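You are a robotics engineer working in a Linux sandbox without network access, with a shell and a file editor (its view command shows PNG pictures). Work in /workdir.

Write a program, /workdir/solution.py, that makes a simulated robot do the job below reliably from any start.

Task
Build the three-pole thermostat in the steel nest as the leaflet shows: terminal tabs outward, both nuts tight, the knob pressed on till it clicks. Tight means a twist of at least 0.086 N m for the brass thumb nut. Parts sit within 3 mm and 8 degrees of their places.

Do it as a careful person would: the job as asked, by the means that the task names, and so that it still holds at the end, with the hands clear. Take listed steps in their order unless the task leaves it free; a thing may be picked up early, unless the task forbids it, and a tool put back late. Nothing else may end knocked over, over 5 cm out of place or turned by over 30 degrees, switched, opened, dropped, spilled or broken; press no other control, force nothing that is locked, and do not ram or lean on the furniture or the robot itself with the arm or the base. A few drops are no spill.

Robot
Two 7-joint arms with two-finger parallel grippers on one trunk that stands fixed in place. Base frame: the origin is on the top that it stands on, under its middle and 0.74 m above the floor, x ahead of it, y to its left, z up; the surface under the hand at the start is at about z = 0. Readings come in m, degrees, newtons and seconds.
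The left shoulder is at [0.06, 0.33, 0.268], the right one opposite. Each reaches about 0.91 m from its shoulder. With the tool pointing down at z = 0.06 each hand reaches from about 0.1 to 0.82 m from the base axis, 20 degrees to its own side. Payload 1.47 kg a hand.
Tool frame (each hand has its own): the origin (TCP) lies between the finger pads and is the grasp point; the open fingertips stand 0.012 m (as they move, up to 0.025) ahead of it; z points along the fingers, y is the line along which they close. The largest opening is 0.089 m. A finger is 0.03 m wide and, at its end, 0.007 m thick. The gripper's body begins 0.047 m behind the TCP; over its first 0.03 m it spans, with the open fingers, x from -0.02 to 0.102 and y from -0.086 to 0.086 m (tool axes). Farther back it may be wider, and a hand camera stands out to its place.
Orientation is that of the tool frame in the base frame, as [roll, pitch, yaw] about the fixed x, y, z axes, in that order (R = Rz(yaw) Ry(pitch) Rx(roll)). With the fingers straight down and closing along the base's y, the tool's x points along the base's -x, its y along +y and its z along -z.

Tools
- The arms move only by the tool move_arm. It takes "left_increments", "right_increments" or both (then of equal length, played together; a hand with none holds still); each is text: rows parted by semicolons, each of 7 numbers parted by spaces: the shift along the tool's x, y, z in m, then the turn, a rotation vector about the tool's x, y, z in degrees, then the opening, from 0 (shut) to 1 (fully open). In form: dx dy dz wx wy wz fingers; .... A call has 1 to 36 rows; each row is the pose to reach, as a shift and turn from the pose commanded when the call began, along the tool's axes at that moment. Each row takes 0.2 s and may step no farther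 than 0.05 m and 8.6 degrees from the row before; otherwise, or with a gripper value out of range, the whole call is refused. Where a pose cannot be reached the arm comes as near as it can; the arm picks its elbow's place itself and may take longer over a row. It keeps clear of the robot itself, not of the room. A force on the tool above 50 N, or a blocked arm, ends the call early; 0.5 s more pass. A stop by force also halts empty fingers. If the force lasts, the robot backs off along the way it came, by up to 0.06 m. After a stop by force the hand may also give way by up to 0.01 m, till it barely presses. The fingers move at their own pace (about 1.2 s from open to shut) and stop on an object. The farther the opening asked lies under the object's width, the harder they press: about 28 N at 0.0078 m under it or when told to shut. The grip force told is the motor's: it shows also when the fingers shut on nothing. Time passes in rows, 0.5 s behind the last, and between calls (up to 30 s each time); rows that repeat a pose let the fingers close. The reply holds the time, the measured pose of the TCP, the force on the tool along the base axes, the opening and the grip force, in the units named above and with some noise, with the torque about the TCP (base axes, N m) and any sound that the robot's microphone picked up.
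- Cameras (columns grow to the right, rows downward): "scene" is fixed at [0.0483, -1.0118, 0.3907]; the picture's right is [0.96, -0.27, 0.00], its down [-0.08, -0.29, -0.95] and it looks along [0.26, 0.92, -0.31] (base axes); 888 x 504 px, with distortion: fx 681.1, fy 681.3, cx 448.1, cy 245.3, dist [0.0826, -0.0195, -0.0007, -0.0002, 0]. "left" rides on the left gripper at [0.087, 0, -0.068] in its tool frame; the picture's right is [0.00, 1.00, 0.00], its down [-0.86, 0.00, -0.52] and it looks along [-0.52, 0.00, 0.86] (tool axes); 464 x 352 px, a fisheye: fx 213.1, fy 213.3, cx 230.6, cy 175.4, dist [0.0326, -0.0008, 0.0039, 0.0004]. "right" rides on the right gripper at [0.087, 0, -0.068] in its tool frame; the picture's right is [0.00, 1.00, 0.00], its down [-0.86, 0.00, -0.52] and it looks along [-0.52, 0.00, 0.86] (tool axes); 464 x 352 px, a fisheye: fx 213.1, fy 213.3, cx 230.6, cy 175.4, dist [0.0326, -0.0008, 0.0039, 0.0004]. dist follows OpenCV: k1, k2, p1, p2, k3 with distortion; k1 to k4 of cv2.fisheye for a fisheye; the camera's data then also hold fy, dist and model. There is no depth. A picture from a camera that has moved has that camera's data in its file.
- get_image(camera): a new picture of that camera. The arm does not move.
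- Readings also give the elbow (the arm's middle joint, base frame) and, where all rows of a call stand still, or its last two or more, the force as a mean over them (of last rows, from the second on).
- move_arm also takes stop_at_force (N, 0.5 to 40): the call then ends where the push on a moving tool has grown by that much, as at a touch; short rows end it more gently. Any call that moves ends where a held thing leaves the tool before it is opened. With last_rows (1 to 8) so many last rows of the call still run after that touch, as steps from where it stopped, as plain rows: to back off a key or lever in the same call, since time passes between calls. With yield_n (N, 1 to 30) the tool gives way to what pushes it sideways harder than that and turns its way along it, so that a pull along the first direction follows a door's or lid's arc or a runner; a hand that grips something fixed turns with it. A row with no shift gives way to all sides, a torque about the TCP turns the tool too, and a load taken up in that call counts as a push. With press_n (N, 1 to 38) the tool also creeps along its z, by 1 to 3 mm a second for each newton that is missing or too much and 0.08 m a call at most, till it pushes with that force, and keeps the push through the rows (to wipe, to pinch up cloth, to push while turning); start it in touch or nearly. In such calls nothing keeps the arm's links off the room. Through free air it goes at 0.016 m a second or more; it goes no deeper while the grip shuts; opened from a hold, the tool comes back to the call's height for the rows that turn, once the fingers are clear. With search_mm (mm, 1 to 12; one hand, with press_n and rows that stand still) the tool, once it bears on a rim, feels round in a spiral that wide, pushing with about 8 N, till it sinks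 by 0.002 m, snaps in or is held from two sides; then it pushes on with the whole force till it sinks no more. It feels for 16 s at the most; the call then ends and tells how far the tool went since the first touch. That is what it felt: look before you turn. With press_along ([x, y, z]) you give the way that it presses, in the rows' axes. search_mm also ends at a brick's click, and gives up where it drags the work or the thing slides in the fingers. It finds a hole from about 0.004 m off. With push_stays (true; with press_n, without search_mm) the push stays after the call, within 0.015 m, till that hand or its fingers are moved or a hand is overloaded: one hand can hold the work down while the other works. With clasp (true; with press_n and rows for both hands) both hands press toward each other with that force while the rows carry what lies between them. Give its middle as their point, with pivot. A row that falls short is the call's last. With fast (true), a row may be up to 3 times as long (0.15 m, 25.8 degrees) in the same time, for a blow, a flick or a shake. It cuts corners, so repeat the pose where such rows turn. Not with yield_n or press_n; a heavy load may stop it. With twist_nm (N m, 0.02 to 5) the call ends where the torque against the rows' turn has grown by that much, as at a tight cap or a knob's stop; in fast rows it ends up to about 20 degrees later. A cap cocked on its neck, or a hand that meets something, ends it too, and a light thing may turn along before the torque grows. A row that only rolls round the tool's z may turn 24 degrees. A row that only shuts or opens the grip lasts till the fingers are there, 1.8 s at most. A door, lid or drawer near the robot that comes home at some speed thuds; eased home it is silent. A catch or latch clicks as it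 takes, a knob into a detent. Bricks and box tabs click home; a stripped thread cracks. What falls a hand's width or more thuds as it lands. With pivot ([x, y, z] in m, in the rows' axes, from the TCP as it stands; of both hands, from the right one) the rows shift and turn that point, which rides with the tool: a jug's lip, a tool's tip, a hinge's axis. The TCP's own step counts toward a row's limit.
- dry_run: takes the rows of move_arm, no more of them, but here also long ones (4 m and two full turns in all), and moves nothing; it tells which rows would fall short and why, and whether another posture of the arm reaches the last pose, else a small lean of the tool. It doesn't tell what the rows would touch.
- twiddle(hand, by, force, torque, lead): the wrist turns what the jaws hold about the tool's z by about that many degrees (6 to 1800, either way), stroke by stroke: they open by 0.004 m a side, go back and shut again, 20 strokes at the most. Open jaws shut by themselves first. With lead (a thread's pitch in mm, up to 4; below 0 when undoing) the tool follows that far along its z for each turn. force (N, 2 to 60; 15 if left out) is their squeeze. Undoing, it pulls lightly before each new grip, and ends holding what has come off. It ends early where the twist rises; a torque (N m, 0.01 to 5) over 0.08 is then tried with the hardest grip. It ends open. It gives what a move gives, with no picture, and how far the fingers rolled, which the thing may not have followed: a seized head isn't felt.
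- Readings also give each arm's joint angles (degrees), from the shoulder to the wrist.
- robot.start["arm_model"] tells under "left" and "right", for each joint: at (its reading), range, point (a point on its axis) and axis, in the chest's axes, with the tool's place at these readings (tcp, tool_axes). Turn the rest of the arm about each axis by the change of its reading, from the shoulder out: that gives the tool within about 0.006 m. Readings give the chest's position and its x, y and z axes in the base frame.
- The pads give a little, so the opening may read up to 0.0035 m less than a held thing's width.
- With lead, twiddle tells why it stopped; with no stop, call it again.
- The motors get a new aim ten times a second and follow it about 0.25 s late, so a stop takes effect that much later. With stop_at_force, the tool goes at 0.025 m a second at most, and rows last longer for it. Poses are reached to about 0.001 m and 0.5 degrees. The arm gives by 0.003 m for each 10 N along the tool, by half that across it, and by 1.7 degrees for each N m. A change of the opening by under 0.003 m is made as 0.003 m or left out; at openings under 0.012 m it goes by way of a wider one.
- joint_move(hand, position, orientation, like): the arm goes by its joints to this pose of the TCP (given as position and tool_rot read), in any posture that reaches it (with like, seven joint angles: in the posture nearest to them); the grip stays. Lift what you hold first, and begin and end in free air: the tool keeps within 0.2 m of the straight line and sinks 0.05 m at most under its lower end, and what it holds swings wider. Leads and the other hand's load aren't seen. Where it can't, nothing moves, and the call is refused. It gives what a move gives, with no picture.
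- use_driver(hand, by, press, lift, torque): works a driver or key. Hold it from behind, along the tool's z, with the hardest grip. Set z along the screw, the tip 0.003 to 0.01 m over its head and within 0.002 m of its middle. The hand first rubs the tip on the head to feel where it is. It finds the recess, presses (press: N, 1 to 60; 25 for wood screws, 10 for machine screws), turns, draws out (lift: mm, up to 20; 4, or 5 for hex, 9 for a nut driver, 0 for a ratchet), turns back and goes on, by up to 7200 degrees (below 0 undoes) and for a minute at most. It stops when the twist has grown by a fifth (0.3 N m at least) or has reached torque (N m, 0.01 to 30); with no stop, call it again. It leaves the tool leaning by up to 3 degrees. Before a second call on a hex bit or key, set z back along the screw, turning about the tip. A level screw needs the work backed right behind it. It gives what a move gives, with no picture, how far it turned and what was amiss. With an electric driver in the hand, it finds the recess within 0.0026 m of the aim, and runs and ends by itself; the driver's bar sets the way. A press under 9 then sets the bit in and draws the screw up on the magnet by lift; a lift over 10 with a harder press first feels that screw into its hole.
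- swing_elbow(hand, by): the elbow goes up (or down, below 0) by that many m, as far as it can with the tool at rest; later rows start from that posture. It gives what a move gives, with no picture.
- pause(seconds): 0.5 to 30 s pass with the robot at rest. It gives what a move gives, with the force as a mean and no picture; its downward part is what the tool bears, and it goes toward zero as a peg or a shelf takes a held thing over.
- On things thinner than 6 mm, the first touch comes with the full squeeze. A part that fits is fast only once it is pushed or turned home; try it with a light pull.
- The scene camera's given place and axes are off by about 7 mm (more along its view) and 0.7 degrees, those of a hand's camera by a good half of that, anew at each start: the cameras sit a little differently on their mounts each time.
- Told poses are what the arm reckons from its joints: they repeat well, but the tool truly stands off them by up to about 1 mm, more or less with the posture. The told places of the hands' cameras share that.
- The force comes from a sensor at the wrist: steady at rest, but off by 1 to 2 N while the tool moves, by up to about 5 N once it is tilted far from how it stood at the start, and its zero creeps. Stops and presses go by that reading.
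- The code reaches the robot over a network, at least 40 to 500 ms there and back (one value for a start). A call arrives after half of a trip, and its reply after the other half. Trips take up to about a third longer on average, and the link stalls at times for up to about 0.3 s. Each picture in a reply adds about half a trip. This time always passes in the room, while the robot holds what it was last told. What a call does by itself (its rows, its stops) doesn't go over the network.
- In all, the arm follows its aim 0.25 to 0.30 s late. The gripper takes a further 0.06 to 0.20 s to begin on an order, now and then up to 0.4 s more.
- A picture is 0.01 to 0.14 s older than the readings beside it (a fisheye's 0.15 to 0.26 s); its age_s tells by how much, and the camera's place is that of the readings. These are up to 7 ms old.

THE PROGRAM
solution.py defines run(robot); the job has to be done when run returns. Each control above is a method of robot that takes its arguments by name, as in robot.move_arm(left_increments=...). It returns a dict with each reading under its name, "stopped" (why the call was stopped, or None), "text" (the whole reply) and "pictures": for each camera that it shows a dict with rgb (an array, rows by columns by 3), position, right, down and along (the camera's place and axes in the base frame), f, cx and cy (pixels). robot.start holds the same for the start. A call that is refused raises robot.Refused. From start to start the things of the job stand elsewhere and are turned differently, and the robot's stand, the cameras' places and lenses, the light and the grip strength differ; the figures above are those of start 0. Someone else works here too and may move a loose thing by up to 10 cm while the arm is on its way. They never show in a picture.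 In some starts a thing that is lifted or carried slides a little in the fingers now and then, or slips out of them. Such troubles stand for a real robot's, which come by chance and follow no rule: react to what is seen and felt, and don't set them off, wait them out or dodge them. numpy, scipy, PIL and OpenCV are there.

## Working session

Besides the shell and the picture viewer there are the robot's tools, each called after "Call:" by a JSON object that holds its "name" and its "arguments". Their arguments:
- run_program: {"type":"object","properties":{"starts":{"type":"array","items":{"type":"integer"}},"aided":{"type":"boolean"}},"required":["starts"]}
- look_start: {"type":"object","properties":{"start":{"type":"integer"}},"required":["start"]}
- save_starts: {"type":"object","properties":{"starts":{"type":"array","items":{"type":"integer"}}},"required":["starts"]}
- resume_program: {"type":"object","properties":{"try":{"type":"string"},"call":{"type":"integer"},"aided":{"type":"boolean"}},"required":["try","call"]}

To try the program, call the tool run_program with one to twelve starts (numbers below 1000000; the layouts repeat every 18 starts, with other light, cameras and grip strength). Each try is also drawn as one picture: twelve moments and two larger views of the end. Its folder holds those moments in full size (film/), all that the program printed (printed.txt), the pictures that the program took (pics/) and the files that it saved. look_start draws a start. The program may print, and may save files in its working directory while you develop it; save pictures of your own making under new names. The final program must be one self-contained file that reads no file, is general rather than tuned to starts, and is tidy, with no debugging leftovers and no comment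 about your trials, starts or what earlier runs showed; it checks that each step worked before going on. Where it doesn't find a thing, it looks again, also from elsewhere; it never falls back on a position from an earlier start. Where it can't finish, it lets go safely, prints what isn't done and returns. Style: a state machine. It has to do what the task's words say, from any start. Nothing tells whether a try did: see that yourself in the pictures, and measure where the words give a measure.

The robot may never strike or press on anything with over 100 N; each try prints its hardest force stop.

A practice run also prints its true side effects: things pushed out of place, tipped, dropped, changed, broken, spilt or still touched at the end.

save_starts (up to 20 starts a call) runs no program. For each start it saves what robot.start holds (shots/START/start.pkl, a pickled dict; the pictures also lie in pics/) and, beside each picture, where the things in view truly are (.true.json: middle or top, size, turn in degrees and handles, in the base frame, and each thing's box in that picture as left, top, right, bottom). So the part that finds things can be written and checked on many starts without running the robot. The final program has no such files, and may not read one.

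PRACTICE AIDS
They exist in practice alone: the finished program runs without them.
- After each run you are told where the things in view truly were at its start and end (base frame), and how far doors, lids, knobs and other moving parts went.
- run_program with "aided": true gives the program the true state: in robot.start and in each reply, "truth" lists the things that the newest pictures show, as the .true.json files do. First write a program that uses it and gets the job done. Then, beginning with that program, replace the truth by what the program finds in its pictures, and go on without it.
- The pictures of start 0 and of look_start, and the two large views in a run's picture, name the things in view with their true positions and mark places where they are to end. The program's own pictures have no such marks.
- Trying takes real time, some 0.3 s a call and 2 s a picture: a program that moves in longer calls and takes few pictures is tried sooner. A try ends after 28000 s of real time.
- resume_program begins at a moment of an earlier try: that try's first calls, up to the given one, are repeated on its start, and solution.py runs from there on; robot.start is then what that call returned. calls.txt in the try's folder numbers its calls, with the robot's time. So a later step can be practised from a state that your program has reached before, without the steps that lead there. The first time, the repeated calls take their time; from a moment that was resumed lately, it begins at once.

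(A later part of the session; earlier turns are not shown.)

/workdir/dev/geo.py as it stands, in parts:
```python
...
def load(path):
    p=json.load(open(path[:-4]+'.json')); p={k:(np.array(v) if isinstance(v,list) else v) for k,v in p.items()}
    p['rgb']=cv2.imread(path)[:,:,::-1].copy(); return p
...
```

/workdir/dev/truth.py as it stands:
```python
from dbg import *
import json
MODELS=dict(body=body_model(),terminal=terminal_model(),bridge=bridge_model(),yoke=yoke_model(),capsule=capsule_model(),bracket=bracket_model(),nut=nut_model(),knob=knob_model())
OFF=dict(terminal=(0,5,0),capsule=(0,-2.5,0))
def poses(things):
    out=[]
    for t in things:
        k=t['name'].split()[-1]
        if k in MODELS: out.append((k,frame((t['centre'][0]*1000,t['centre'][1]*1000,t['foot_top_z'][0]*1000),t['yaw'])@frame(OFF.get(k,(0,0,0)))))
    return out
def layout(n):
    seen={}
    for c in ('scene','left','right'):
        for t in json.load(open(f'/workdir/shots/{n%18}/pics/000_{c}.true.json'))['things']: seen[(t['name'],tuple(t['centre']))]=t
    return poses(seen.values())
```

View /workdir/start0/pics/000_scene.png

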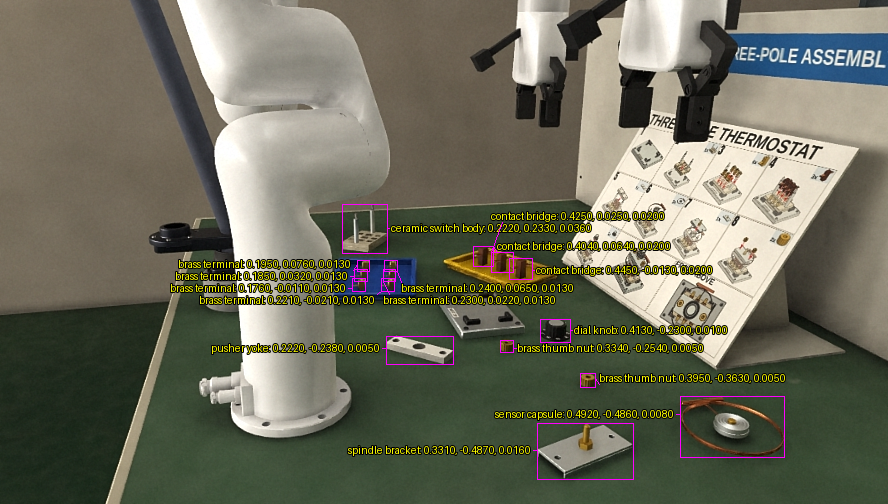

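View /workdir/shots/0/pics/000_left.png

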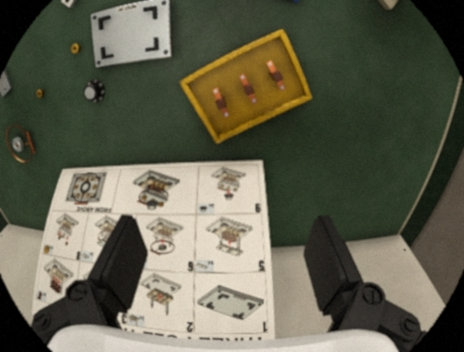

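```bash
cd /workdir/dev; python -c "
import pickle
print(pickle.load(open('nest.pkl','rb')))
s=pickle.load(open('/workdir/shots/0/start.pkl','rb'))
print(s.keys())
print(s['arm_model'])
print(s['text'][:3000])
"; ls /tmp/*.py; cat ../runs/007_start0/calls.txt | head -30; cat ../runs/007_start0/printed.txt | head -150
```

```text
{'H': np.float64(5.381664646336834), 'L': np.float64(127.48300568894145), 'W': np.float64(88.85713739431142), 'pf': np.float64(2.0261376968244433), 'gx0': np.float64(27.302004189602762), 'gx': np.float64(41.347449597543545), 'gt': np.float64(6.287124858088386), 'gy': np.float64(27.262554791337514), 'gy0': np.float64(13.200504415157907), 'gh': np.float64(6.903166585899863), 'gf': np.float64(2.3482898291055743), 'bd': np.float64(7.387463194157058), 'bh': np.float64(0.34899032109973743), 'bx': np.float64(56.67978028953507), 'by': np.float64(36.76005867614916), 'bias': np.float64(0.4222288572173455), 'f': np.float64(1.1943987800166182e-07), 'nx': np.float64(329.57739397024164), 'ny': np.float64(-150.25421606480086), 'nz': np.float64(-0.008392426352480256), 'nc': np.float64(-90.01106635892337), 'rightx': np.float64(0.9024868045836419), 'righty': np.float64(-5.757409070497979), 'rightz': np.float64(5.1167136051521025), 'righta': np.float64(-0.08900094414847373), 'rightb': np.float64(-0.08272571652018947), 'rightc': np.float64(-0.19015993598032588), 'leftx': np.float64(3.5124922214067467), 'lefty': np.float64(-3.164046891890715), 'leftz': np.float64(13.03902952316092), 'lefta': np.float64(-0.26622826963760926), 'leftb': np.float64(0.02839669630385782), 'leftc': np.float64(-0.03564176502266912), 'na': np.float64(-0.01653487645229874), 'nb': np.float64(0.22224964494445368), '_rnest0x': np.float64(-0.21822548788643895), '_rnest0y': np.float64(-0.08001363245401716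), '_rnest0z': np.float64(0.09228268488076613), '_rnest1x': np.float64(-0.9846984957347356), '_rnest1y': np.float64(-0.038891088571488916), '_rnest1z': np.float64(-0.012479256569885123), '_rnest2x': np.float64(-0.4261339416903509), '_rnest2y': np.float64(-0.28225896342239765), '_rnest2z': np.float64(-0.0339000484429524), '_rnest3x': np.float64(-0.7401115977801519), '_rnest3y': np.float64(-0.3466686810602499), '_rnest3z': np.float64(-0.1249809995040728), '_rnest4x': np.float64(-0.864153263493076), '_rnest4y': np.float64(-0.048751263194587315), '_rnest4z': np.float64(-0.11393274433615136), '_rnest5x': np.float64(-0.2031060920547024), '_rnest5y': np.float64(-0.11986389398907722), '_rnest5z': np.float64(0.13486176761344199), '_rnest6x': np.float64(-0.398409522898411), '_rnest6y': np.float64(-0.1427771102836573), '_rnest6z': np.float64(-0.0038892543277922915), '_rnest7x': np.float64(-0.22007919562722222), '_rnest7y': np.float64(-0.22159578450039977), '_rnest7z': np.float64(0.19762394985795012), '_rnest8x': np.float64(-0.2867955113237535), '_rnest8y': np.float64(-0.03872038583639656), '_rnest8z': np.float64(-0.13522582545852352), '_lnest0x': np.float64(0.3538058324000424), '_lnest0y': np.float64(0.10496250368485689), '_lnest0z': np.float64(0.0015115828853869955), '_lnest1x': np.float64(0.5133815847774724), '_lnest1y': np.float64(0.10419949672181561), '_lnest1z': np.float64(0.16245935710223872), '_lnest2x': np.float64(0.2452495523055816), '_lnest2y': np.float64(0.38135149904143845), '_lnest2z': np.float64(0.049735490614854876), '_lnest3x': np.float64(0.6047798148183864), '_lnest3y': np.float64(-0.0019053927586547073), '_lnest3z': np.float64(0.10639416127536427), '_lnest4x': np.float64(1.1453795071286834), '_lnest4y': np.float64(-0.21369227508968272), '_lnest4z': np.float64(-0.15947291617902185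), '_lnest5x': np.float64(0.7189565853737268), '_lnest5y': np.float64(0.023006188713622894), '_lnest5z': np.float64(-0.02281496375260497), '_lnest6x': np.float64(0.18528237977875883), '_lnest6y': np.float64(0.4076957212502512), '_lnest6z': np.float64(0.1146908173531928), '_lnest7x': np.float64(0.28019747895535124), '_lnest7y': np.float64(0.32605503876350944), '_lnest7z': np.float64(-0.14098815141235405), '_lnest8x': np.float64(0.2949427714079969), '_lnest8y': np.float64(0.18786510957805647), '_lnest8z': np.float64(-0.11931247507930097)}
dict_keys(['stopped', 'text', 'time', 'left_position', 'left_tool_rot', 'left_wrist_force', 'left_wrist_torque', 'left_gripper_width', 'left_finger_force', 'left_joint angles', 'left_elbow', 'right_position', 'right_tool_rot', 'right_wrist_force', 'right_wrist_torque', 'right_gripper_width', 'right_finger_force', 'right_joint angles', 'right_elbow', 'chest position', 'chest axes', 'pictures', 'arm_model'])
{'left': {'at': [27.69, 9.05, 12.89, 99.42, -2.12, 71.77, -138.92], 'range': [[-175.0, 175.0], [-116.0, 118.0], [-175.0, 175.0], [-3.0, 181.0], [-175.0, 175.0], [-95.0, 178.0], [-175.0, 175.0]], 'point': [[0.06, 0.33, 0.0], [0.06, 0.33, 0.0], [0.1008, 0.3086, 0.2894], [0.1401, 0.2747, 0.2813], [0.4055, 0.0472, 0.2477], [0.4055, 0.0472, 0.2477], [0.4628, -0.0027, 0.1507]], 'axis': [[0.0, 0.0, -1.0], [0.4646, 0.8855, 0.0], [-0.1393, 0.0731, -0.9875], [0.6479, 0.7609, -0.0351], [-0.7159, 0.6241, 0.313], [0.6571, 0.7538, 0.0], [0.0001, -0.0001, 1.0]], 'slides': [False, False, False, False, False, False, False], 'tcp': [0.4628, -0.0027, 0.0009], 'tool_axes': [[-1.0, 0.0, 0.0001], [0.0, 1.0, 0.0001], [-0.0001, 0.0001, -1.0]]}, 'right': {'at': [-60.82, -28.3, 36.29, 123.97, 16.55, 80.05, 149.1], 'range': [[-175.0, 175.0], [-116.0, 118.0], [-175.0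, 175.0], [-3.0, 181.0], [-175.0, 175.0], [-95.0, 178.0], [-175.0, 175.0]], 'point': [[0.06, -0.33, 0.0], [0.06, -0.33, 0.0], [-0.0077, -0.2087, 0.258], [0.0376, -0.2261, 0.2781], [0.3494, -0.3871, 0.2913], [0.3494, -0.3871, 0.2913], [0.4144, -0.4261, 0.1941]], 'axis': [[0.0, 0.0, 1.0], [0.8731, 0.4875, 0.0], [-0.2311, 0.4139, 0.8805], [0.4497, 0.848, -0.2806], [0.8447, -0.5059, -0.1751], [0.5138, 0.8579, -0.0002], [-0.0021, 0.001, -1.0]], 'slides': [False, False, False, False, False, False, False], 'tcp': [0.4141, -0.4259, 0.0443], 'tool_axes': [[-1.0, 0.0002, 0.0021], [0.0002, 1.0, 0.001], [-0.0021, 0.001, -1.0]]}}
time: 0.0
left_position: [0.4629, -0.0026, 0.2687]
left_tool_rot: [180.0, 0.0, -180.0]
left_wrist_force: [0.0, 0.0, 0.0]
left_wrist_torque: [0.0, 0.0, 0.0]
left_gripper_width: 0.0888
left_finger_force: 0.2
left_joint angles: [27.7, 9.1, 12.9, 99.4, -2.1, 71.8, -138.9]
left_elbow: [0.1399, 0.2749, 0.5488]
right_position: [0.4141, -0.4261, 0.3122]
right_tool_rot: [179.9, -0.1, 180.0]
right_wrist_force: [0.0, 0.0, 0.0]
right_wrist_torque: [0.0, 0.0, 0.0]
right_gripper_width: 0.0888
right_finger_force: 0.1
right_joint angles: [-60.8, -28.3, 36.3, 124.0, 16.5, 80.1, 149.1]
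right_elbow: [0.0378, -0.2262, 0.546]
chest position: [-0.0, 0.0, 0.2682]
chest axes: [[1.0, 0.0, 0.0], [0.0, 1.0, 0.0], [0.0, 0.0, 1.0]]
/tmp/m1.py
/tmp/m2.py
/tmp/m3.py
/tmp/m4.py
/tmp/m5.py
/tmp/m6.py
/tmp/m7.py
1 3.8 s joint_move
2 8.0 s joint_move
3 10.0 s joint_move
4 11.9 s move_arm
5 13.5 s move_arm
6 14.0 s get_image
7 16.5 s move_arm
8 16.9 s get_image
9 19.4 s move_arm
10 19.9 s get_image
11 22.1 s move_arm
12 24.0 s joint_move
13 27.4 s joint_move
14 30.0 s move_arm
15 31.6 s move_arm
16 32.1 s get_image
17 34.6 s move_arm
18 35.0 s get_image
19 37.5 s move_arm
20 38.0 s get_image
21 40.0 s move_arm
22 42.9 s joint_move
23 44.7 s move_arm
24 45.1 s get_image
25 48.1 s move_arm
26 49.5 s move_arm
27 51.8 s move_arm
28 53.4 s move_arm
29 59.7 s move_arm
30 61.8 s move_arm
cal right [ 0.64 -1.81 -1.27  0.01  0.14 -0.07] 0.9959183673469387 490
cal left [ 3.42  0.58  5.93 -0.01  0.13 -0.01] 0.9943502824858758 531
body pre [-0.99 -0.27 -0.02  0.06  0.04 -0.37] q 0.94 467
   grip  F [-0.7  0.4  1. ] T [-0.1   0.   -0.05] w 54.0 | None t 51.8
   hand [-0.56 -0.23 -0.26  0.15  0.24  0.11] q 0.92 559 fix [ 0.53  0.29  0.63 -0.24  0.11  0.14] q 0.96 253
   hand [-0.62 -0.21 -0.19  0.17  0.25  0.09] q 0.89 539 fix [ 0.22  0.17  0.5  -0.15  0.12  0.14] q 0.94 243
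   hover at [-0.21 -0.49  9.77 -0.06  0.11 -0.1 ] F [-0.1  0.  -1.7] T [ 0.   -0.03  0.  ] w 54.0 | None t 67.0
   down at [-0.43  0.04  0.37  0.43 -0.09 -0.1 ] F [ 0.2 -0.1 -1.7] T [0.02 0.02 0.  ] w 54.0 | stopped in row 8 (left hand): the force on the tool changed by as much as was asked; the commanded pose now lies on the row's line, as far along as the tool got t 69.8
   open at [-0.58 -0.11  0.07  0.34  0.01 -0.1 ] F [0.2 0.  0. ] T [0.   0.02 0.  ] w 64.0 | None t 71.6
   done [-0.68 -0.17 -0.39 -0.19  0.35 -0.26] q 0.93 592
terminal pre [ 0.65  0.39  0.03 -0.01  0.    2.96] q 0.83 54
   grip  F [-0.2 -0.1  0.1] T [ 0.03 -0.03  0.  ] w 10.0 | None t 86.0
   hand [-0.34  0.02 -0.07 -0.    1.29 -0.01] q 0.71 17 fix [ 0.16 -0.09 -1.01  0.11 -0.15 -0.23] q 0.92 426
   hand [-0.66 -0.1  -0.03 -0.    0.34  0.02] q 0.56 10 fix [ 0.33  0.21 -0.63  0.05 -0.19 -0.13] q 0.92 395
   hover at [ 0.22 -0.41  9.9  -0.1   0.23 -0.26] F [-0.3 -0.1 -0.2] T [ 0.02 -0.05  0.  ] w 10.0 | None t 97.4
   down at [ 0.32 -0.2   6.7  -0.1   0.23 -0.26] F [-0.1  0.1 -0.1] T [-0.02 -0.04  0.  ] w 10.0 | stopped in row 4 (left hand): the force on the tool changed by as much as was asked; the commanded pose now lies on the row's line, as far along as the tool got t 99.2
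   search at [-0.86 -0.17  0.02  0.2   0.33  0.24] F [0.5 0.2 1.4] T [ 0.01 -0.07 -0.02] w 10.0 | stopped in row 3 (left hand): it sank and bears again, or is held from two sides; the commanded pose is now the measured one t 102.7
       ["left joints allow a turn about the tool's z of: [180.0, -240.0]", 'the left tool went since the first touch: [-0.0001, 0.0013, -0.0065]', 'stopped in row 3 (left hand): it sank and bears again, or is held from two sides; the commanded pose is now the measured one']
   open at [-0.66 -0.17  0.02  0.2   0.33  0.24] F [-0.2  0.1  0.4] T [-0.01 -0.03 -0.01] w 12.7 | None t 104.5
   done [-0.04 -0.11  0.44  1.29 -0.2   1.  ] q 0.88 42
terminal pre [-1.09  0.07  0.03  0.01  0.01 -1.75] q 0.73 49
   grip  F [-0.5  0.   0.2] T [ 0.01 -0.08  0.  ] w 10.0 | None t 120.7
   hand [ 0.05 -0.   -0.05 -0.01  0.36  0.04] q 0.65 22 fix [ 0.11 -0.4  -0.52 -0.03 -0.18 -0.09] q 0.91 394
   hand [ 0.07 -0.03 -0.03 -0.    0.21  0.01] q 0.73 19 fix [ 0.22 -0.2  -0.32  0.07 -0.13 -0.13] q 0.85 356
   hover at [-0.23  0.33  9.25  0.12 -0.3   0.13] F [ 0.   0.  -0.3] T [0. 0. 0.] w 10.0 | None t 135.2
   down at [-0.25 -0.17  5.79  0.22  0.2  -0.37] F [0.6 0.3 0. ] T [-0.03 -0.04  0.  ] w 10.0 | stopped in row 5 (left hand): the force on the tool changed by as much as was asked; the commanded pose now lies on the row's line, as far along as the tool got t 137.1
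   search at [ 0.63 -0.23 -0.1  -0.28  0.1   0.23] F [0.1 0.5 0.9] T [-0.03  0.    0.  ] w 10.0 | stopped in row 3 (left hand): it sank and bears again, or is held from two sides; the commanded pose is now the measured one t 140.3
       ["left joints allow a turn about the tool's z of: [180.0, -240.0]", 'the left tool went since the first touch: [-0.0001, 0.0014, -0.0061]', 'stopped in row 3 (left hand): it sank and bears again, or is held from two sides; the commanded pose is now the measured one']
   open at [ 0.36 -0.33 -0.21 -0.28  0.2   0.23] F [0.2 0.4 0.1] T [-0.05  0.02  0.  ] w 12.7 | None t 142.1
   done [-0.09  0.51  0.59 -0.6  -0.1  -0.94] q 0.77 36
terminal pre [ 0.58 -0.08  0.05 -0.   -0.    3.23] q 0.83 63
   grip  F [-0.2 -0.5  0. ] T [ 0.07 -0.02  0.  ] w 10.0 | None t 155.8
   hand [-0.62 -0.46 -0.13  0.1   1.7  -0.15] q 0.76 35 fix [-0.12 -0.21  0.03  0.11 -0.04 -0.13] q 0.87 209
   hand [-0.59 -0.07 -0.17 -0.07  1.65  0.1 ] q 0.85 47 fix [-0.3  -0.19 -0.23  0.15 -0.06 -0.27] q 0.82 183
   hover at [-1.14  0.28  9.32  0.14 -0.31  0.15] F [-0.4  0.2  0. ] T [-0.01 -0.06  0.  ] w 10.0 | None t 167.0
   down at [-0.15  0.18  0.09 -0.16 -0.11  0.06] F [-0.6 -1.   0.7] T [-0.03 -0.08  0.  ] w 10.0 | stopped in row 8 (left hand): the force on the tool changed by as much as was asked; the commanded pose now lies on the row's line, as far along as the tool got t 169.8
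   open at [-0.85  0.37  0.09 -0.16 -0.11  0.06] F [-0.7  0.   0.1] T [ 0.01 -0.11  0.01] w 12.7 | None t 171.7
   done [-0.06  0.7   0.92 -0.13 -0.43  1.33] q 0.79 48
terminal pre [-1.29 -0.25  0.03  0.    0.01 -1.25] q 0.76 58
   grip  F [-0.3  0.1  0.4] T [-0.03 -0.05  0.  ] w 10.0 | None t 187.5
   hand [-0.44  0.27 -0.12  0.02  1.11  0.11] q 0.87 48 fix [ 0.05 -0.23 -0.16  0.04  0.02 -0.17] q 0.79 173
   hand [-0.34  0.29 -0.15 -0.    0.86  0.06] q 0.84 46 fix [-0.1  -0.1  -0.26  0.1  -0.04 -0.22] q 0.87 158
   hover at [ 0.31 -1.49  9.95 -0.15 -0.25  0.17] F [-0.2  0.1  0. ] T [-0.01 -0.03  0.  ] w 10.0 | None t 202.1
   down at [-0.02 -1.63  6.91 -0.05  0.25  0.17] F [-0.2 -0.3  0.3] T [ 0.   -0.06  0.  ] w 10.0 | stopped in row 4 (left hand): the force on the tool changed by as much as was asked; the commanded pose now lies on the row's line, as far along as the tool got t 203.8
   search at [ 0.25 -0.26 -0.2   0.05  1.05  0.07] F [-0.2  0.3  1. ] T [0.03 0.02 0.  ] w 10.0 | stopped in row 3 (left hand): it sank and bears again, or is held from two sides; the commanded pose is now the measured one t 211.6
       ["left joints allow a turn about the tool's z of: [180.0, -240.0]", 'the left tool went since the first touch: [-0.0017, 0.0018, -0.0073]', 'stopped in row 3 (left hand): it sank and bears again, or is held from two sides; the commanded pose is now the measured one']
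   open at [ 0.05 -0.36 -0.2   0.05  1.05  0.07] F [0.1 0.  0.3] T [0.   0.02 0.  ] w 12.7 | None t 213.4
   done [-0.09  0.17 -0.36 -0.14 -0.12 -0.71] q 0.82 42
terminal pre [ 0.23  0.47  0.06 -0.01 -0.    2.92] q 0.83 59
   grip  F [-0.4  0.   0.4] T [ 0.   -0.06  0.  ] w 10.0 | None t 227.2
   hand [-0.25 -0.08 -0.03 -0.    1.54  0.04] q 0.69 18 fix [-0.2  -0.08 -0.58  0.11 -0.1  -0.46] q 0.83 210
   hand [ 0.05 -0.1  -0.   -0.01  0.97  0.03] q 0.76 16 fix [-0.13  0.05 -0.17  0.1  -0.02 -0.3 ] q 0.78 174
   hover at [-0.25 -0.82  9.52 -0.37  0.13 -0.04] F [-0.2 -0.1 -0.1] T [ 0.02 -0.04  0.  ] w 10.0 | None t 238.4
   down at [ 0.62  0.41  5.12  0.13  0.04 -0.05] F [-0.1 -0.1  0.4] T [ 0.01 -0.02  0.  ] w 10.0 | stopped in row 6 (left hand): the force on the tool changed by as much as was asked; the commanded pose now lies on the row's line, as far along as the tool got t 240.6
   search at [ 1.04  1.66  3.36  0.84 -2.16  0.05] F [-4.2 -0.8  7.8] T [-0.12  0.05 -0.05] w 10.0 | None t 258.3
       ["left joints allow a turn about the tool's z of: [180.0, -240.0]", 'the left tool went since the first touch: [0.0006, 0.0009, -0.0017]']
   open at [ 1.01  1.46  3.56  0.84 -2.26 -0.05] F [-0.3  0.1  0.1] T [-0.01 -0.05  0.  ] w 13.2 | None t 260.6
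   done [ 0.09  0.9  -1.18 -0.61 -0.1   1.55] q 0.78 38
terminal pre [-0.66 -0.75  0.01 -0.    0.   -1.36] q 0.70 51
   grip  F [-0.2  0.1  0.1] T [-0.02 -0.04  0.  ] w 10.0 | None t 276.8
   hand [-0.58  0.26 -0.07  0.01  1.51 -0.01] q 0.83 19 fix [ 0.8   0.62 -0.2   0.02  0.   -0.3 ] q 0.78 203
   hand [-0.2  -0.32 -0.05 -0.    0.72 -0.01] q 0.75 15 fix [ 0.94  0.77  0.19  0.05 -0.11 -0.07] q 0.77 188
   hover at [ 1.5   0.71 10.21 -0.2  -0.06 -0.02] F [-0.1  0.2 -0.3] T [-0.02 -0.03  0.  ] w 10.0 | None t 291.3
   down at [ 1.    0.94  4.91 -0.3  -0.06  0.08] F [ 0.4 -0.1 -0.2] T [-0.02 -0.11  0.  ] w 10.0 | stopped in row 6 (left hand): the force on the tool changed by as much as was asked; the commanded pose now lies on the row's line, as far along as the tool got t 293.5
   search at [ 1.58  0.73  1.61 -1.99  3.64 -0.28] F [ 0.4 -6.9  9.1] T [-0.33 -0.03  0.05] w 10.0 | None t 311.1
       ["left joints allow a turn about the tool's z of: [180.0, -240.0]", 'the left tool went since the first touch: [-0.0014, 0.0039, -0.0023]']
   open at [ 1.52  0.36  1.82 -2.1   3.74 -0.17] F [-0.1  0.   0. ] T [ 0.   -0.03  0.  ] w 13.2 | None t 313.5
   done [ 0.03  1.45  1.52 -1.01  0.48  0.25] q 0.90 47
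bridge pre [ 0.3  -0.04  0.02  0.01 -0.01  0.66] q 0.81 114
   grip  F [-0.1 -0.1  0.1] T [ 0.02 -0.03  0.  ] w 13.9 | None t 327.2
   hand [-0.6  -0.82  0.12  0.21  0.16 -0.35] q 0.76 50 fix [-0.31 -0.59 -0.36  0.13 -0.07 -0.26] q 0.84 219
   hand [-0.45 -0.31 -0.01  0.07  0.5  -0.17] q 0.62 25 fix [-0.25 -0.45 -0.12  0.15 -0.09 -0.21] q 0.87 225
   hover at [ 0.76 -0.56  9.54 -0.32 -0.14 -0.11] F [-0.3  0.   0. ] T [ 0.01 -0.07  0.01] w 13.9 | None t 338.5
   down at [ 0.24  0.06  5.44  0.18 -0.24 -0.11] F [0.  0.1 0.3] T [ 0.   -0.04  0.  ] w 13.9 | stopped in row 5 (left hand): the force on the tool changed by as much as was asked; the commanded pose now lies on the row's line, as far along as the tool got t 340.6
   search at [ 0.02  0.46 -0.45  1.28 -2.14 -0.49] F [-0.1 -0.3  0.8] T [-0.03 -0.06  0.  ] w 13.9 | stopped in row 3 (left hand): it sank and bears again, or is held from two sides; the commanded pose is now the measured one t 352.4
       ["left joints allow a turn about the tool's z of: [180.0, -240.0]", 'the left tool went since the first touch: [-0.0009, 0.0028, 0.0]', 'stopped in row 3 (left hand): it sank and bears again, or is held from two sides; the commanded pose is now the measured one']
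   open at [ 0.12  0.38 -0.55  1.18 -2.14 -0.49] F [-0.2  0.3  0.2] T [-0.04 -0.04  0.  ] w 16.8 | None t 354.2
   done [ 0.09  0.05 -0.07 -0.44  0.06 -0.6 ] q 0.56 49
bridge pre [-0.23 -0.17 -0.09 -0.   -0.    0.14] q 0.90 104
   grip  F [-0.3  0.   0.2] T [ 0.01 -0.05  0.  ] w 13.9 | None t 367.6
   hand [ 0.39  0.04 -0.09 -0.07 -0.33  0.1 ] q 0.73 24 fix [ 0.17 -0.53 -0.29  0.06  0.02 -0.17] q 0.80 186
   hand [ 0.24 -0.09 -0.06 -0.03 -0.32  0.08] q 0.71 20 fix [-0.35 -0.38 -0.14  0.07 -0.02 -0.15] q 0.80 171
   hover at [0.25 0.58 9.66 0.55 0.22 0.26] F [-0.7  0.1  0. ] T [-0.01 -0.12  0.  ] w 13.9 | None t 378.9
   down at [-0.14  0.09  5.76  0.06  0.21  0.06] F [-0.6  0.2 -0.3] T [ 0.06 -0.07  0.  ] w 13.9 | stopped in row 5 (left hand): the force on the tool changed by as much as was asked; the commanded pose now lies on the row's line, as far along as the tool got t 380.9
   search at [-0.36 -0.61 -0.4   0.16  0.61 -0.04] F [-0.5  0.3  0.7] T [ 0.   -0.07  0.  ] w 13.9 | stopped in row 3 (left hand): it sank and bears again, or is held from two sides; the commanded pose is now the measured one t 384.4
       ["left joints allow a turn about the tool's z of: [180.0, -230.0]", 'the left tool went since the first touch: [-0.0007, 0.0003, -0.0064]', 'stopped in row 3 (left hand): it sank and bears again, or is held from two sides; the commanded pose is now the measured one']
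   open at [-0.26 -0.5  -0.5   0.16  0.61 -0.04] F [-0.4  0.2  0.3] T [-0.02 -0.07  0.  ] w 16.8 | None t 386.2
   done [ 0.03 -0.   -0.85 -0.65  0.22  0.4 ] q 0.53 47
bridge pre [ 0.97 -0.04  0.02  0.01 -0.02  0.19] q 0.74 114
   grip  F [-0.3  0.3  0.2] T [-0.04 -0.07  0.  ] w 13.9 | None t 399.5
   hand [-0.66 -0.09 -0.11 -0.05  1.8   0.23] q 0.79 64 fix [-0.06 -0.25 -0.    0.11 -0.05 -0.34] q 0.49 110
   hand [-0.83 -0.16 -0.01 -0.05  1.99  0.29] q 0.71 55 fix [-0.26 -0.2   0.09 -0.02 -0.08 -0.37] q 0.61 129
   hover at [-0.63  0.2   9.17 -0.28 -0.34 -0.18] F [-0.3  0.  -0.1] T [ 0.   -0.05  0.01] w 13.9 | None t 410.3
   down at [-1.09  0.6   6.26 -0.18 -0.14 -0.08] F [ 0.  -0.2  0.3] T [ 0.06 -0.04  0.  ] w 13.9 | stopped in row 4 (left hand): the force on the tool changed by as much as was asked; the commanded pose now lies on the row's line, as far along as the tool got t 412.1
   search at [-0.21  0.45 -0.23  1.83 -1.43 -0.42] F [ 3.9 -5.4  6.7] T [-0.22 -0.18  0.05] w 13.9 | None t 430.4
       ["left joints allow a turn about the tool's z of: [180.0, -240.0]", 'the left tool went since the first touch: [-0.0017, 0.0015, -0.0002]']
   open at [-0.21  0.45 -0.23  1.83 -1.43 -0.42] F [-0.3  0.4  0.2] T [-0.05 -0.05  0.  ] w 16.8 | None t 432.7
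   done [0.06 0.24 0.3  0.03 0.62 0.61] q 0.74 84
yoke pre [-0.49  0.84 -0.12 -0.    0.07  0.2 ] q 1.00 265
   grip  F [-0.4 -0.4 -0.2] T [ 0.05 -0.08 -0.01] w 24.0 | None t 450.7
   hand [-0.1  -0.46  0.02  0.    0.1   0.02] q 0.87 200 fix [-1.93 -0.24 -0.05  0.09  0.    0.07] q 0.90 124
   hand [-0.07 -0.49 -0.04 -0.01  0.14  0.01] q 0.87 190 fix [-1.52  0.   -0.15  0.05 -0.    0.05] q 0.90 122
   hover at [-0.14 -0.07 35.48 -0.09 -0.01  0.1 ] F [-0.4 -0.6 -0.9] T [ 0.09 -0.07  0.  ] w 24.0 | None t 464.2
   down at [ 0.12  0.18 -0.43  0.31 -0.21 -0.  ] F [-0.5 -0.5  0.3] T [ 0.07 -0.07  0.  ] w 24.0 | stopped in row 25 (right hand): the force on the tool changed by as much as was asked; the commanded pose now lies on the row's line, as far along as the tool got t 470.5
   open at [ 0.12  0.18 -0.43  0.31 -0.21 -0.  ] F [-0.5 -0.4 -0.2] T [ 0.06 -0.08  0.  ] w 32.4 | None t 472.4
   done [-0.2   0.01 -0.14 -0.23  0.    0.04] q 0.98 221
capsule pre [-0.39  1.98  0.39 -0.05  0.04 -0.8 ] q 0.67 350
   grip  F [-0.3 -0.3 -0.2] T [ 0.04 -0.05 -0.01] w 32.4 | None t 487.6
   hand [ 0.47 -0.41  0.45  0.03  0.68 -0.59] q 0.82 434 fix [-0.03 -0.79 -0.5   0.1   0.   -0.19] q 0.62 75
   hand [ 0.54 -0.38  0.34  0.07  0.7  -0.54] q 0.82 438 fix [-0.05 -1.13 -0.35  0.07 -0.02 -0.09] q 0.56 72
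   hover at [-0.81  0.06  6.38  0.2   0.04  0.19] F [-0.3 -0.5 -0.5] T [ 0.08 -0.05  0.  ] w 32.4 | None t 500.2
   down at [-0.06  0.17 -0.12 -0.29  0.14 -0.3 ] F [-0.5 -0.4 -0.3] T [ 0.06 -0.11  0.  ] w 32.4 | stopped in row 6 (right hand): the force on the tool changed by as much as was asked; the commanded pose now lies on the row's line, as far along as the tool got t 502.6
   open at [-0.06  0.17 -0.12 -0.29  0.14 -0.3 ] F [-0.6 -0.5 -0.4] T [ 0.08 -0.1   0.  ] w 37.9 | None t 504.5
   done [ 0.02  0.03 -0.39 -0.09 -0.93  0.55] q 0.85 423
bracket pre [-0.09 -0.83 -0.27 -0.02  0.06 -0.33] q 0.99 241
   grip  F [-0.5 -0.7 -0.2] T [ 0.1  -0.09 -0.01] w 40.0 | None t 520.1
   hand [ 0.35  0.53  0.1   0.13 -0.47  0.12] q 0.88 202 fix [ 2.08 -1.01  0.01 -0.05  0.01  0.08] q 0.53 20
   hand [ 0.51  0.56 -0.01  0.12 -0.47  0.18] q 0.88 202 fix [ 0.63 -0.73 -0.09  0.01 -0.    0.28] q 0.44 19
   hover at [ 0.52  0.27 13.74 -0.11  0.08 -0.32] F [-0.8 -0.2 -1.3] T [ 0.02 -0.14  0.  ] w 40.0 | None t 532.1
   down at [ 0.47  0.28 11.94 -0.11 -0.02 -0.32] F [-0.5 -0.4  0.1] T [ 0.01 -0.12  0.  ] w 40.0 | stopped in row 3 (right hand): the force on the tool changed by as much as was asked; the commanded pose now lies on the row's line, as far along as the tool got t 533.7
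   search at [-1.43 -0.99  0.83  0.09 -0.22 -0.32] F [-0.4 -1.1  0.9] T [ 0.08 -0.06 -0.02] w 40.0 | stopped in row 3 (right hand): it sank and bears again, or is held from two sides; the commanded pose is now the measured one t 538.7
       ["right joints allow a turn about the tool's z of: [280.0, -120.0]", 'the right tool went since the first touch: [-0.0015, 0.0019, -0.0111]', 'stopped in row 3 (right hand): it sank and bears again, or is held from two sides; the commanded pose is now the measured one']
   open at [-1.53 -0.89  0.73  0.09 -0.22 -0.32] F [-0.4 -0.6 -0.2] T [ 0.07 -0.07  0.  ] w 48.4 | None t 540.5
   done [-0.93 -1.06  0.97 -0.33  0.49 -0.35] q 0.84 170
nut pre [-0.07 -0.36 -0.   -0.   -0.   -0.  ] q 0.90 57
   grip  F [-2.   1.   5.5] T [ 0.17 -0.05  0.01] w 15.6 | None t 555.0
   hand [-0.07 -0.79  0.04  0.01 -0.96 -0.  ] q 0.95 38 fix [-0.27 -0.81  0.09 -0.01 -0.01 -0.49] q 0.72 50
   hand [-0.12 -0.75  0.13  0.   -0.42 -0.  ] q 0.86 36 fix [-1.13 -0.79 -0.16  0.01  0.01 -0.31] q 0.72 56
   hover at [-0.28 -0.72 11.91 -0.26 -0.11 -0.13] F [-0.4 -0.4 -0.3] T [ 0.06 -0.07  0.  ] w 15.6 | None t 567.1
   down at [-0.47 -0.41  9.21 -0.26 -0.11 -0.13] F [-0.2 -0.4  0. ] T [ 0.06 -0.05  0.  ] w 15.6 | stopped in row 4 (right hand): the force on the tool changed by as much as was asked; the commanded pose now lies on the row's line, as far along as the tool got t 568.9
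   twiddle at [ -0.42  -0.22   5.01  -0.02   0.22 -80.93] F [-0.2 -0.1 -0.1] T [ 0.01 -0.04  0.  ] w 24.8 | None t 635.2
       ['stops so far: 1, the hardest at 50 N', 'fingers rolled: 980.0', 'strokes: 6']
   twiddle at [ -0.07   0.02   2.62   0.15   1.09 -81.52] F [-0.3 -0.1 -0.2] T [ 0.02 -0.06  0.  ] w 24.8 | None t 695.6
       ['stops so far: 1, the hardest at 50 N', 'fingers rolled: 900.0', 'strokes: 6']
   twiddle at [ 0.16 -0.37  1.62  0.12  1.   -6.82] F [-0.3 -0.3 -0.5] T [ 0.05 -0.05 -0.01] w 24.4 | the twist at the wrist rose to the torque asked for t 731.1
       ['stops so far: 1, the hardest at 50 N', 'fingers rolled: 309.0', 'strokes: 4', 'stopped: the twist at the wrist rose to the torque asked for']
   open at [ 0.16 -0.37  1.62  0.12  1.   -6.82] F [-0.2 -0.4 -0.4] T [ 0.06 -0.04 -0.01] w 24.4 | None t 732.8
   done [ 0.07  0.01 -0.61  0.13  0.02 -0.  ] q 0.91 43
nut pre [ 0.4  0.9 -0.   0.  -0.  -0. ] q 0.89 56
   grip  F [-0.2 -0.1 -0.4] T [ 0.02 -0.04 -0.01] w 14.9 | None t 747.8
   hand [ 0.51  0.28  0.14  0.   -1.01 -0.01] q 1.00 40 fix [-0.14 -0.79  0.69 -0.06  0.02 -1.36] q 0.80 138
   hand [ 0.18  0.29  0.14 -0.   -0.37 -0.01] q 0.98 40 fix [ 0.56 -0.76  1.31 -0.05  0.02 -1.01] q 0.88 150
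   hover at [-0.26 -0.67 12.06 -0.2   0.03 -0.02] F [-0.1 -0.1 -0.6] T [ 0.01 -0.03  0.  ] w 14.9 | None t 759.8
   down at [-0.55 -0.15  4.16 -0.    0.03 -0.02] F [-0.4 -0.2 -0.2] T [ 0.04 -0.12 -0.01] w 14.9 | stopped in row 7 (right hand): the force on the tool changed by as much as was asked; the commanded pose now lies on the row's line, as far along as the tool got t 762.2
   twiddle at [ -1.28   0.39   3.16   0.01   0.4  -70.72] F [-0.3  0.1 -0.3] T [-0.01 -0.05  0.  ] w 24.0 | None t 823.0
       ['stops so far: 1, the hardest at 50 N', 'fingers rolled: 970.0', 'strokes: 6']
   twiddle at [ -1.72   0.62   1.07  -0.09   0.99 -71.32] F [-0.4 -0.2 -0.1] T [ 0.04 -0.06 -0.01] w 24.0 | None t 883.1
       ['stops so far: 1, the hardest at 50 N', 'fingers rolled: 900.0', 'strokes: 6']
   twiddle at [-1.67 -0.54 -0.03  0.09  1.06 41.58] F [-0.5 -0.1 -0.4] T [ 0.02 -0.08 -0.01] w 24.0 | the twist at the wrist rose to the torque asked for t 919.4
       ['stops so far: 1, the hardest at 50 N', 'fingers rolled: 297.0', 'strokes: 4', 'stopped: the twist at the wrist rose to the torque asked for']
```

```bash
cd /workdir/dev; cat /tmp/m7.py; cat /tmp/m5.py; cat geo.py; cat fitgeo.py
```

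```text
import sys; sys.path.insert(0,'/workdir/dev')
from geo import *
p=load('/workdir/shots/5/pics/000_scene.png')
print('wall foot',onplane(p,[(2,318),(100,296)],-0.74).round(2),'bench corner',onplane(p,[(110,250)],0).round(3),'board foot',onplane(p,[(520,188),(885,300)],0).round(3))
for name,uv in [('leaflet bl',(563,257)),('leaflet br',(812,356))]: print(name,onplane(p,[uv],0).round(3))
p=load('/workdir/shots/3/pics/000_scene.png')
print('board foot',onplane(p,[(2,374),(170,255)],0).round(3),'leaflet',onplane(p,[(235,318),(377,193)],0).round(3),'pole',onplane(p,[(550,177)],0).round(3))
v=rays(p,(5,10))[0]; print((p['position']+v*(-0.48-p['position'][1])/v[1]).round(3))
p=load('/workdir/shots/0/pics/000_scene.png')
print('wall foot 0',onplane(p,[(2,308),(130,290)],-0.74).round(2), onplane(p,[(582,203),(885,316)],0).round(3))
for uv in [(585,44),(760,16),(840,4)]:
    v=rays(p,uv)[0]; print(uv,(p['position']+v*(0.78-p['position'][0])/v[0]).round(3))
import sys; sys.path.insert(0,'/workdir/dev')
from truth import *
data={}; mats=[]
def feat(c,mat):
    l=np.log(c+6)-np.log(mat+6); return np.stack([l.mean(-1),l[...,0]-l[...,1],l[...,2]-l[...,1]],-1)
for n in range(18):
    s=pickle.load(open(f'/workdir/shots/{n}/start.pkl','rb')); L=layout(n)
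    if len(L)!=16: print(n,len(L))
    for h in ('left','right'):
        v=View(s['pictures'][h]); g=np.arange(-300,300,6.); P=np.stack([*np.meshgrid(g+v.eye[0]+50,g+v.eye[1]),0*g*g[:,None]],-1)
        c,ok=v.sample(P); c=c[ok]; c=c[(c[:,1]>1.08*c[:,0])&(c[:,1]>1.08*c[:,2])]; mat=np.median(c,0); mats.append(mat)
        data.setdefault(('mat','mat'),[]).append(feat(c[::40],mat))
        for k,T in L:
            if not v.project(T[:3,3])[1] or np.linalg.norm(T[:2,3]-v.eye[:2])>330: continue
            fl=dict(terminal='blue',bridge='yellow').get(k); O=placed([box(fl,span(50),span(60),(-4,0))],T) if fl else []
            f=fit([v],MODELS[k],T,[4,4,.1,.1,.1,1],O,reaches=(5,4,3,2,2))
            if f.quality<0.5: continue
            g=np.arange(-55,55,1.); rays=unit(np.stack([*np.meshgrid(g,g),10+0*g*g[:,None]],-1).reshape(-1,3)+f.pose[:3,3]-v.eye)
            d,m,_=cast(placed(MODELS[k],f.pose)+O,v.eye,rays); c,ok=v.sample((v.eye+rays*300).reshape(110,110,3)); m=m.reshape(110,110)
            for j in np.unique(m):
                if j in(MAT,UNKNOWN): continue
                e=cv2.erode((m==j).astype(np.uint8),np.ones((3,3)))>0
                if (e&ok).sum(): x=feat(c[e&ok],mat); data.setdefault((MATERIALS[j],k),[]).append(x[np.random.randint(len(x),size=30)])
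mats=np.array(mats); print('mat',mats.min(0),mats.max(0),np.median(mats,0)); print(np.log(mats[:,0]/mats[:,1]).round(2),np.log(mats[:,2]/mats[:,1]).round(2))
for k in sorted(data):
    x=np.vstack(data[k]); print(k,len(data[k]),*np.percentile(x,[8,50,92],axis=0).T)
import numpy as np, cv2, json, pickle
from scipy.spatial.transform import Rotation as Rot
def load(path):
    p=json.load(open(path[:-4]+'.json')); p={k:(np.array(v) if isinstance(v,list) else v) for k,v in p.items()}
    p['rgb']=cv2.imread(path)[:,:,::-1].copy(); return p
def axes(p):
    M=np.array([p['right'],p['down'],p['along']],float).T
    u,_,vt=np.linalg.svd(M); return u@vt
def project(p,P):
    q=(np.asarray(P,float)-p['position'])@axes(p)
    d=p['dist']
    if p['model']=='fisheye':
        r=np.hypot(q[...,0],q[...,1])+1e-12; th=np.arctan2(r,q[...,2]); t2=th*th
        s=th*(1+t2*(d[0]+t2*(d[1]+t2*(d[2]+t2*d[3]))))/r
        return np.stack([p['f']*s*q[...,0]+p['cx'],p['fy']*s*q[...,1]+p['cy']],-1)
    x=q[...,0]/q[...,2]; y=q[...,1]/q[...,2]; r2=x*x+y*y
    k=1+r2*(d[0]+r2*(d[1]+r2*d[4]))
    return np.stack([p['f']*(x*k+2*d[2]*x*y+d[3]*(r2+2*x*x))+p['cx'],p['fy']*(y*k+d[2]*(r2+2*y*y)+2*d[3]*x*y)+p['cy']],-1)
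def rays(p,uv):
    uv=np.asarray(uv,float).reshape(-1,1,2); K=np.array([[p['f'],0,p['cx']],[0,p['fy'],p['cy']],[0,0,1]])
    if p['model']=='fisheye': n=cv2.fisheye.undistortPoints(uv,K,np.array(p['dist'],float))
    else: n=cv2.undistortPoints(uv,K,np.array(p['dist'],float))
    v=np.c_[n.reshape(-1,2),np.ones(len(n))]@axes(p).T
    return v/np.linalg.norm(v,axis=1)[:,None]
def onplane(p,uv,z=0):
    v=rays(p,uv); return p['position']+v*((z-p['position'][2])/v[:,2])[:,None]
def tri(obs):
    A=np.zeros((3,3));b=np.zeros(3)
    for p,uv in obs:
        v=rays(p,uv)[0]; M=np.eye(3)-np.outer(v,v); A+=M; b+=M@p['position']
    return np.linalg.solve(A,b)
def ortho(p,c,half,z,res,yaw=0):
    n=int(round(2*half/res)); g=(np.arange(n)-(n-1)/2)*res
    X,Y=np.meshgrid(g,-g); a=np.radians(yaw)
    P=np.stack([c[0]+X*np.cos(a)-Y*np.sin(a),c[1]+X*np.sin(a)+Y*np.cos(a),np.full_like(X,z)],-1)
    uv=project(p,P).astype(np.float32)
    return cv2.remap(p['rgb'],uv[...,0],uv[...,1],cv2.INTER_CUBIC)
def save(path,rgb): cv2.imwrite(path,np.ascontiguousarray(rgb[:,:,::-1]))
import sys; sys.path.insert(0,"/workdir/dev/old")
from vis import *
import pickle
np.set_printoptions(precision=2,suppress=True,linewidth=170)
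MOUNT=frame((87,0,-68),rotation=np.array([[0,1,0],[-0.8567,0,-0.5158],[-0.5158,0,0.8567]]).T)
def tip(w): return -30.04+np.sqrt(55**2-(w/2-9)**2)
def fingers(w,p=None,mat='finger'):
    p=p or dict(fx=15,ft=7,bx=8,bt=13,bz=3,tz=0,fy=0)
    t=tip(w)+p['tz']; out=[]
    for s in (1,-1):
        y=w/2+p['fy']
        out+=[box(mat,span(2*p['fx']),(s*y,s*(y+p['ft'])),(t-38,t),0.5),box(mat,span(2*p['bx']),(s*(y+4),s*(y+p['bt'])),(t-40,t-p['bz']),0.5)]
    return out
def blockers(w):
    t=tip(w)
    return [box('unknown',span(34),(s*(w/2-(5 if w>60 else 0)),s*(w/2+45)),(-60,t-33)) for s in (1,-1)]+[box('unknown',(-40,38),span(150),(-150,-47))]
def loadv(run,n,w=None):
    r=pickle.load(open(f'/workdir/runs/{run}/{n}.pkl','rb')); h,p=list(r['pictures'].items())[0]
    v=View(p); v.h=h; v.name=n
    v.w=w if w is not None else (r['state'][h+'_gripper_width']*1000 if 'state' in r else 88.9)
    v.state=r.get('state'); return v
def draw(v,E,s=None,wt=None,zoom=5,n=None):
    px,_=v.project(E.point)
    lo=np.maximum(px.min(0)-8,0); hi=px.max(0)+8; 
    if n: zoom=n/max(hi-lo); c=(lo+hi)/2; lo=c-n/zoom/2; size=(n,n)
    else: size=tuple(int(x) for x in (hi-lo)*zoom)
    im=cv2.warpAffine(v.rgb,np.array([[1/zoom,0,lo[0]],[0,1/zoom,lo[1]]]),size,flags=cv2.INTER_CUBIC|cv2.WARP_INVERSE_MAP)
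    im=(255*(im.clip(0,255)/255)**0.7).astype(np.uint8)
    for i,a in enumerate((px-lo)*zoom):
        good=s is None or (abs(s[i])<0.8 and wt[i]>0.15)
        cv2.circle(im,(int(a[0]*16),int(a[1]*16)),20,(0,255,255) if good else (255,0,0),-1,cv2.LINE_AA,4)
    return im
def setcam(v,c):
    v.pose=v.told@from_twist(c); v.tool=v.told@inv(MOUNT)
def solve(params,sig,views,build,reaches=(8,6,4,3,3,2,2,2),verbose=True):
    """build(params,view)->(solids,others,camtwist)"""
    keys=list(sig); p0=dict(params)
    for reach in reaches:
        Js=[];rs=[];ws=[];out=[]
        for v in views:
            S,O,c=build(params,v); setcam(v,c)
            E=visible_edges(v,S,O); s,w=measure(v,E,reach); out.append((E,s,w))
            if not len(s): continue
            fil=np.array([x.fillet for x in S])[E.solid]
            Ts=np.array([x.pose for x in S])[E.solid]; H=np.array([np.maximum(x.half-x.fillet,1e-6) for x in S])[E.solid]
            u=np.einsum('nji,nj->ni',Ts[:,:3,:3],E.point-fil[:,None]*E.normal-Ts[:,:3,3])/H
            u=np.clip(u,-1,1)
            J=np.zeros((len(s),len(keys))); pose0=v.pose
            for k,key in enumerate(keys):
                q=dict(params); q[key]+=0.01
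                if key=='f':
                    cam=apply(inv(pose0),E.point); rad=unit(cam*(1,1,0)); th=np.arccos(unit(cam)[:,2]); d=np.cross(np.cross(Z,rad),unit(cam))@pose0[:3,:3].T
                    J[:,k]=dot(d,E.normal)*th*v.focal[0]/100; continue
                S2,_,c2=build(q,v)
                T2=np.array([x.pose for x in S2])[E.solid]; H2=np.array([np.maximum(x.half-x.fillet,1e-6) for x in S2])[E.solid]; f2=np.array([x.fillet for x in S2])[E.solid]
                P2=np.einsum('nij,nj->ni',T2[:,:3,:3],u*H2)+T2[:,:3,3]+f2[:,None]*E.normal
                P1=np.einsum('nij,nj->ni',Ts[:,:3,:3],u*H)+Ts[:,:3,3]+fil[:,None]*E.normal
                P2=apply(pose0@inv(v.told@from_twist(c2)),P2)
                J[:,k]=dot(P2-P1,E.normal)/E.pixel/0.01
                if key=='bias': J[:,k]=-np.sign(E.step.sum(1))
            r=s+params.get('bias',0)*np.sign(E.step.sum(1))
            Js.append(J);rs.append(r);ws.append(w)
        J=np.vstack(Js);r=np.concatenate(rs);w=np.concatenate(ws)
        pr=np.array([1/sig[k]**2 for k in keys]); off=np.array([p0[k]-params[k] for k in keys]); d=np.zeros(len(keys))
        for it in range(8):
            e=r-J@d; W=w/(1+(e/(0.2*reach))**2)/0.6**2
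            A=J.T@(J*W[:,None])+np.diag(pr); d=np.linalg.solve(A,J.T@(W*r)+pr*off)
        for k,key in enumerate(keys):
            params[key]+=d[k]
            if key=='f':
                for v in views: v.focal=v.focal*(1+d[k]/100)
    sd=np.sqrt(np.diag(np.linalg.inv(A)))
    if verbose:
        print(' '.join('%s=%.2f(%.2f)'%(k,params[k],s) for k,s in zip(keys,sd) if not k.startswith('_')))
        print('  res',' '.join('%.2f/%d'%(np.sqrt(np.sum(w*np.minimum(s*s,1))/max(w.sum(),1e-6)),len(s)) for E,s,w in out))
    return out
def tw(p,pre): return np.array([p.get(pre+k,0.) for k in ('x','y','z','a','b','c')])
def six(pre,st,sr): return {pre+k:s for k,s in zip('xyzabc',[st]*3+[sr]*3)}
def show(views,out,path,n=560,w=3):
    from mont import grid,save
    save(path,grid([draw(v,*o,n=n) for v,o in zip(views,out) if len(o[1])],w))
```

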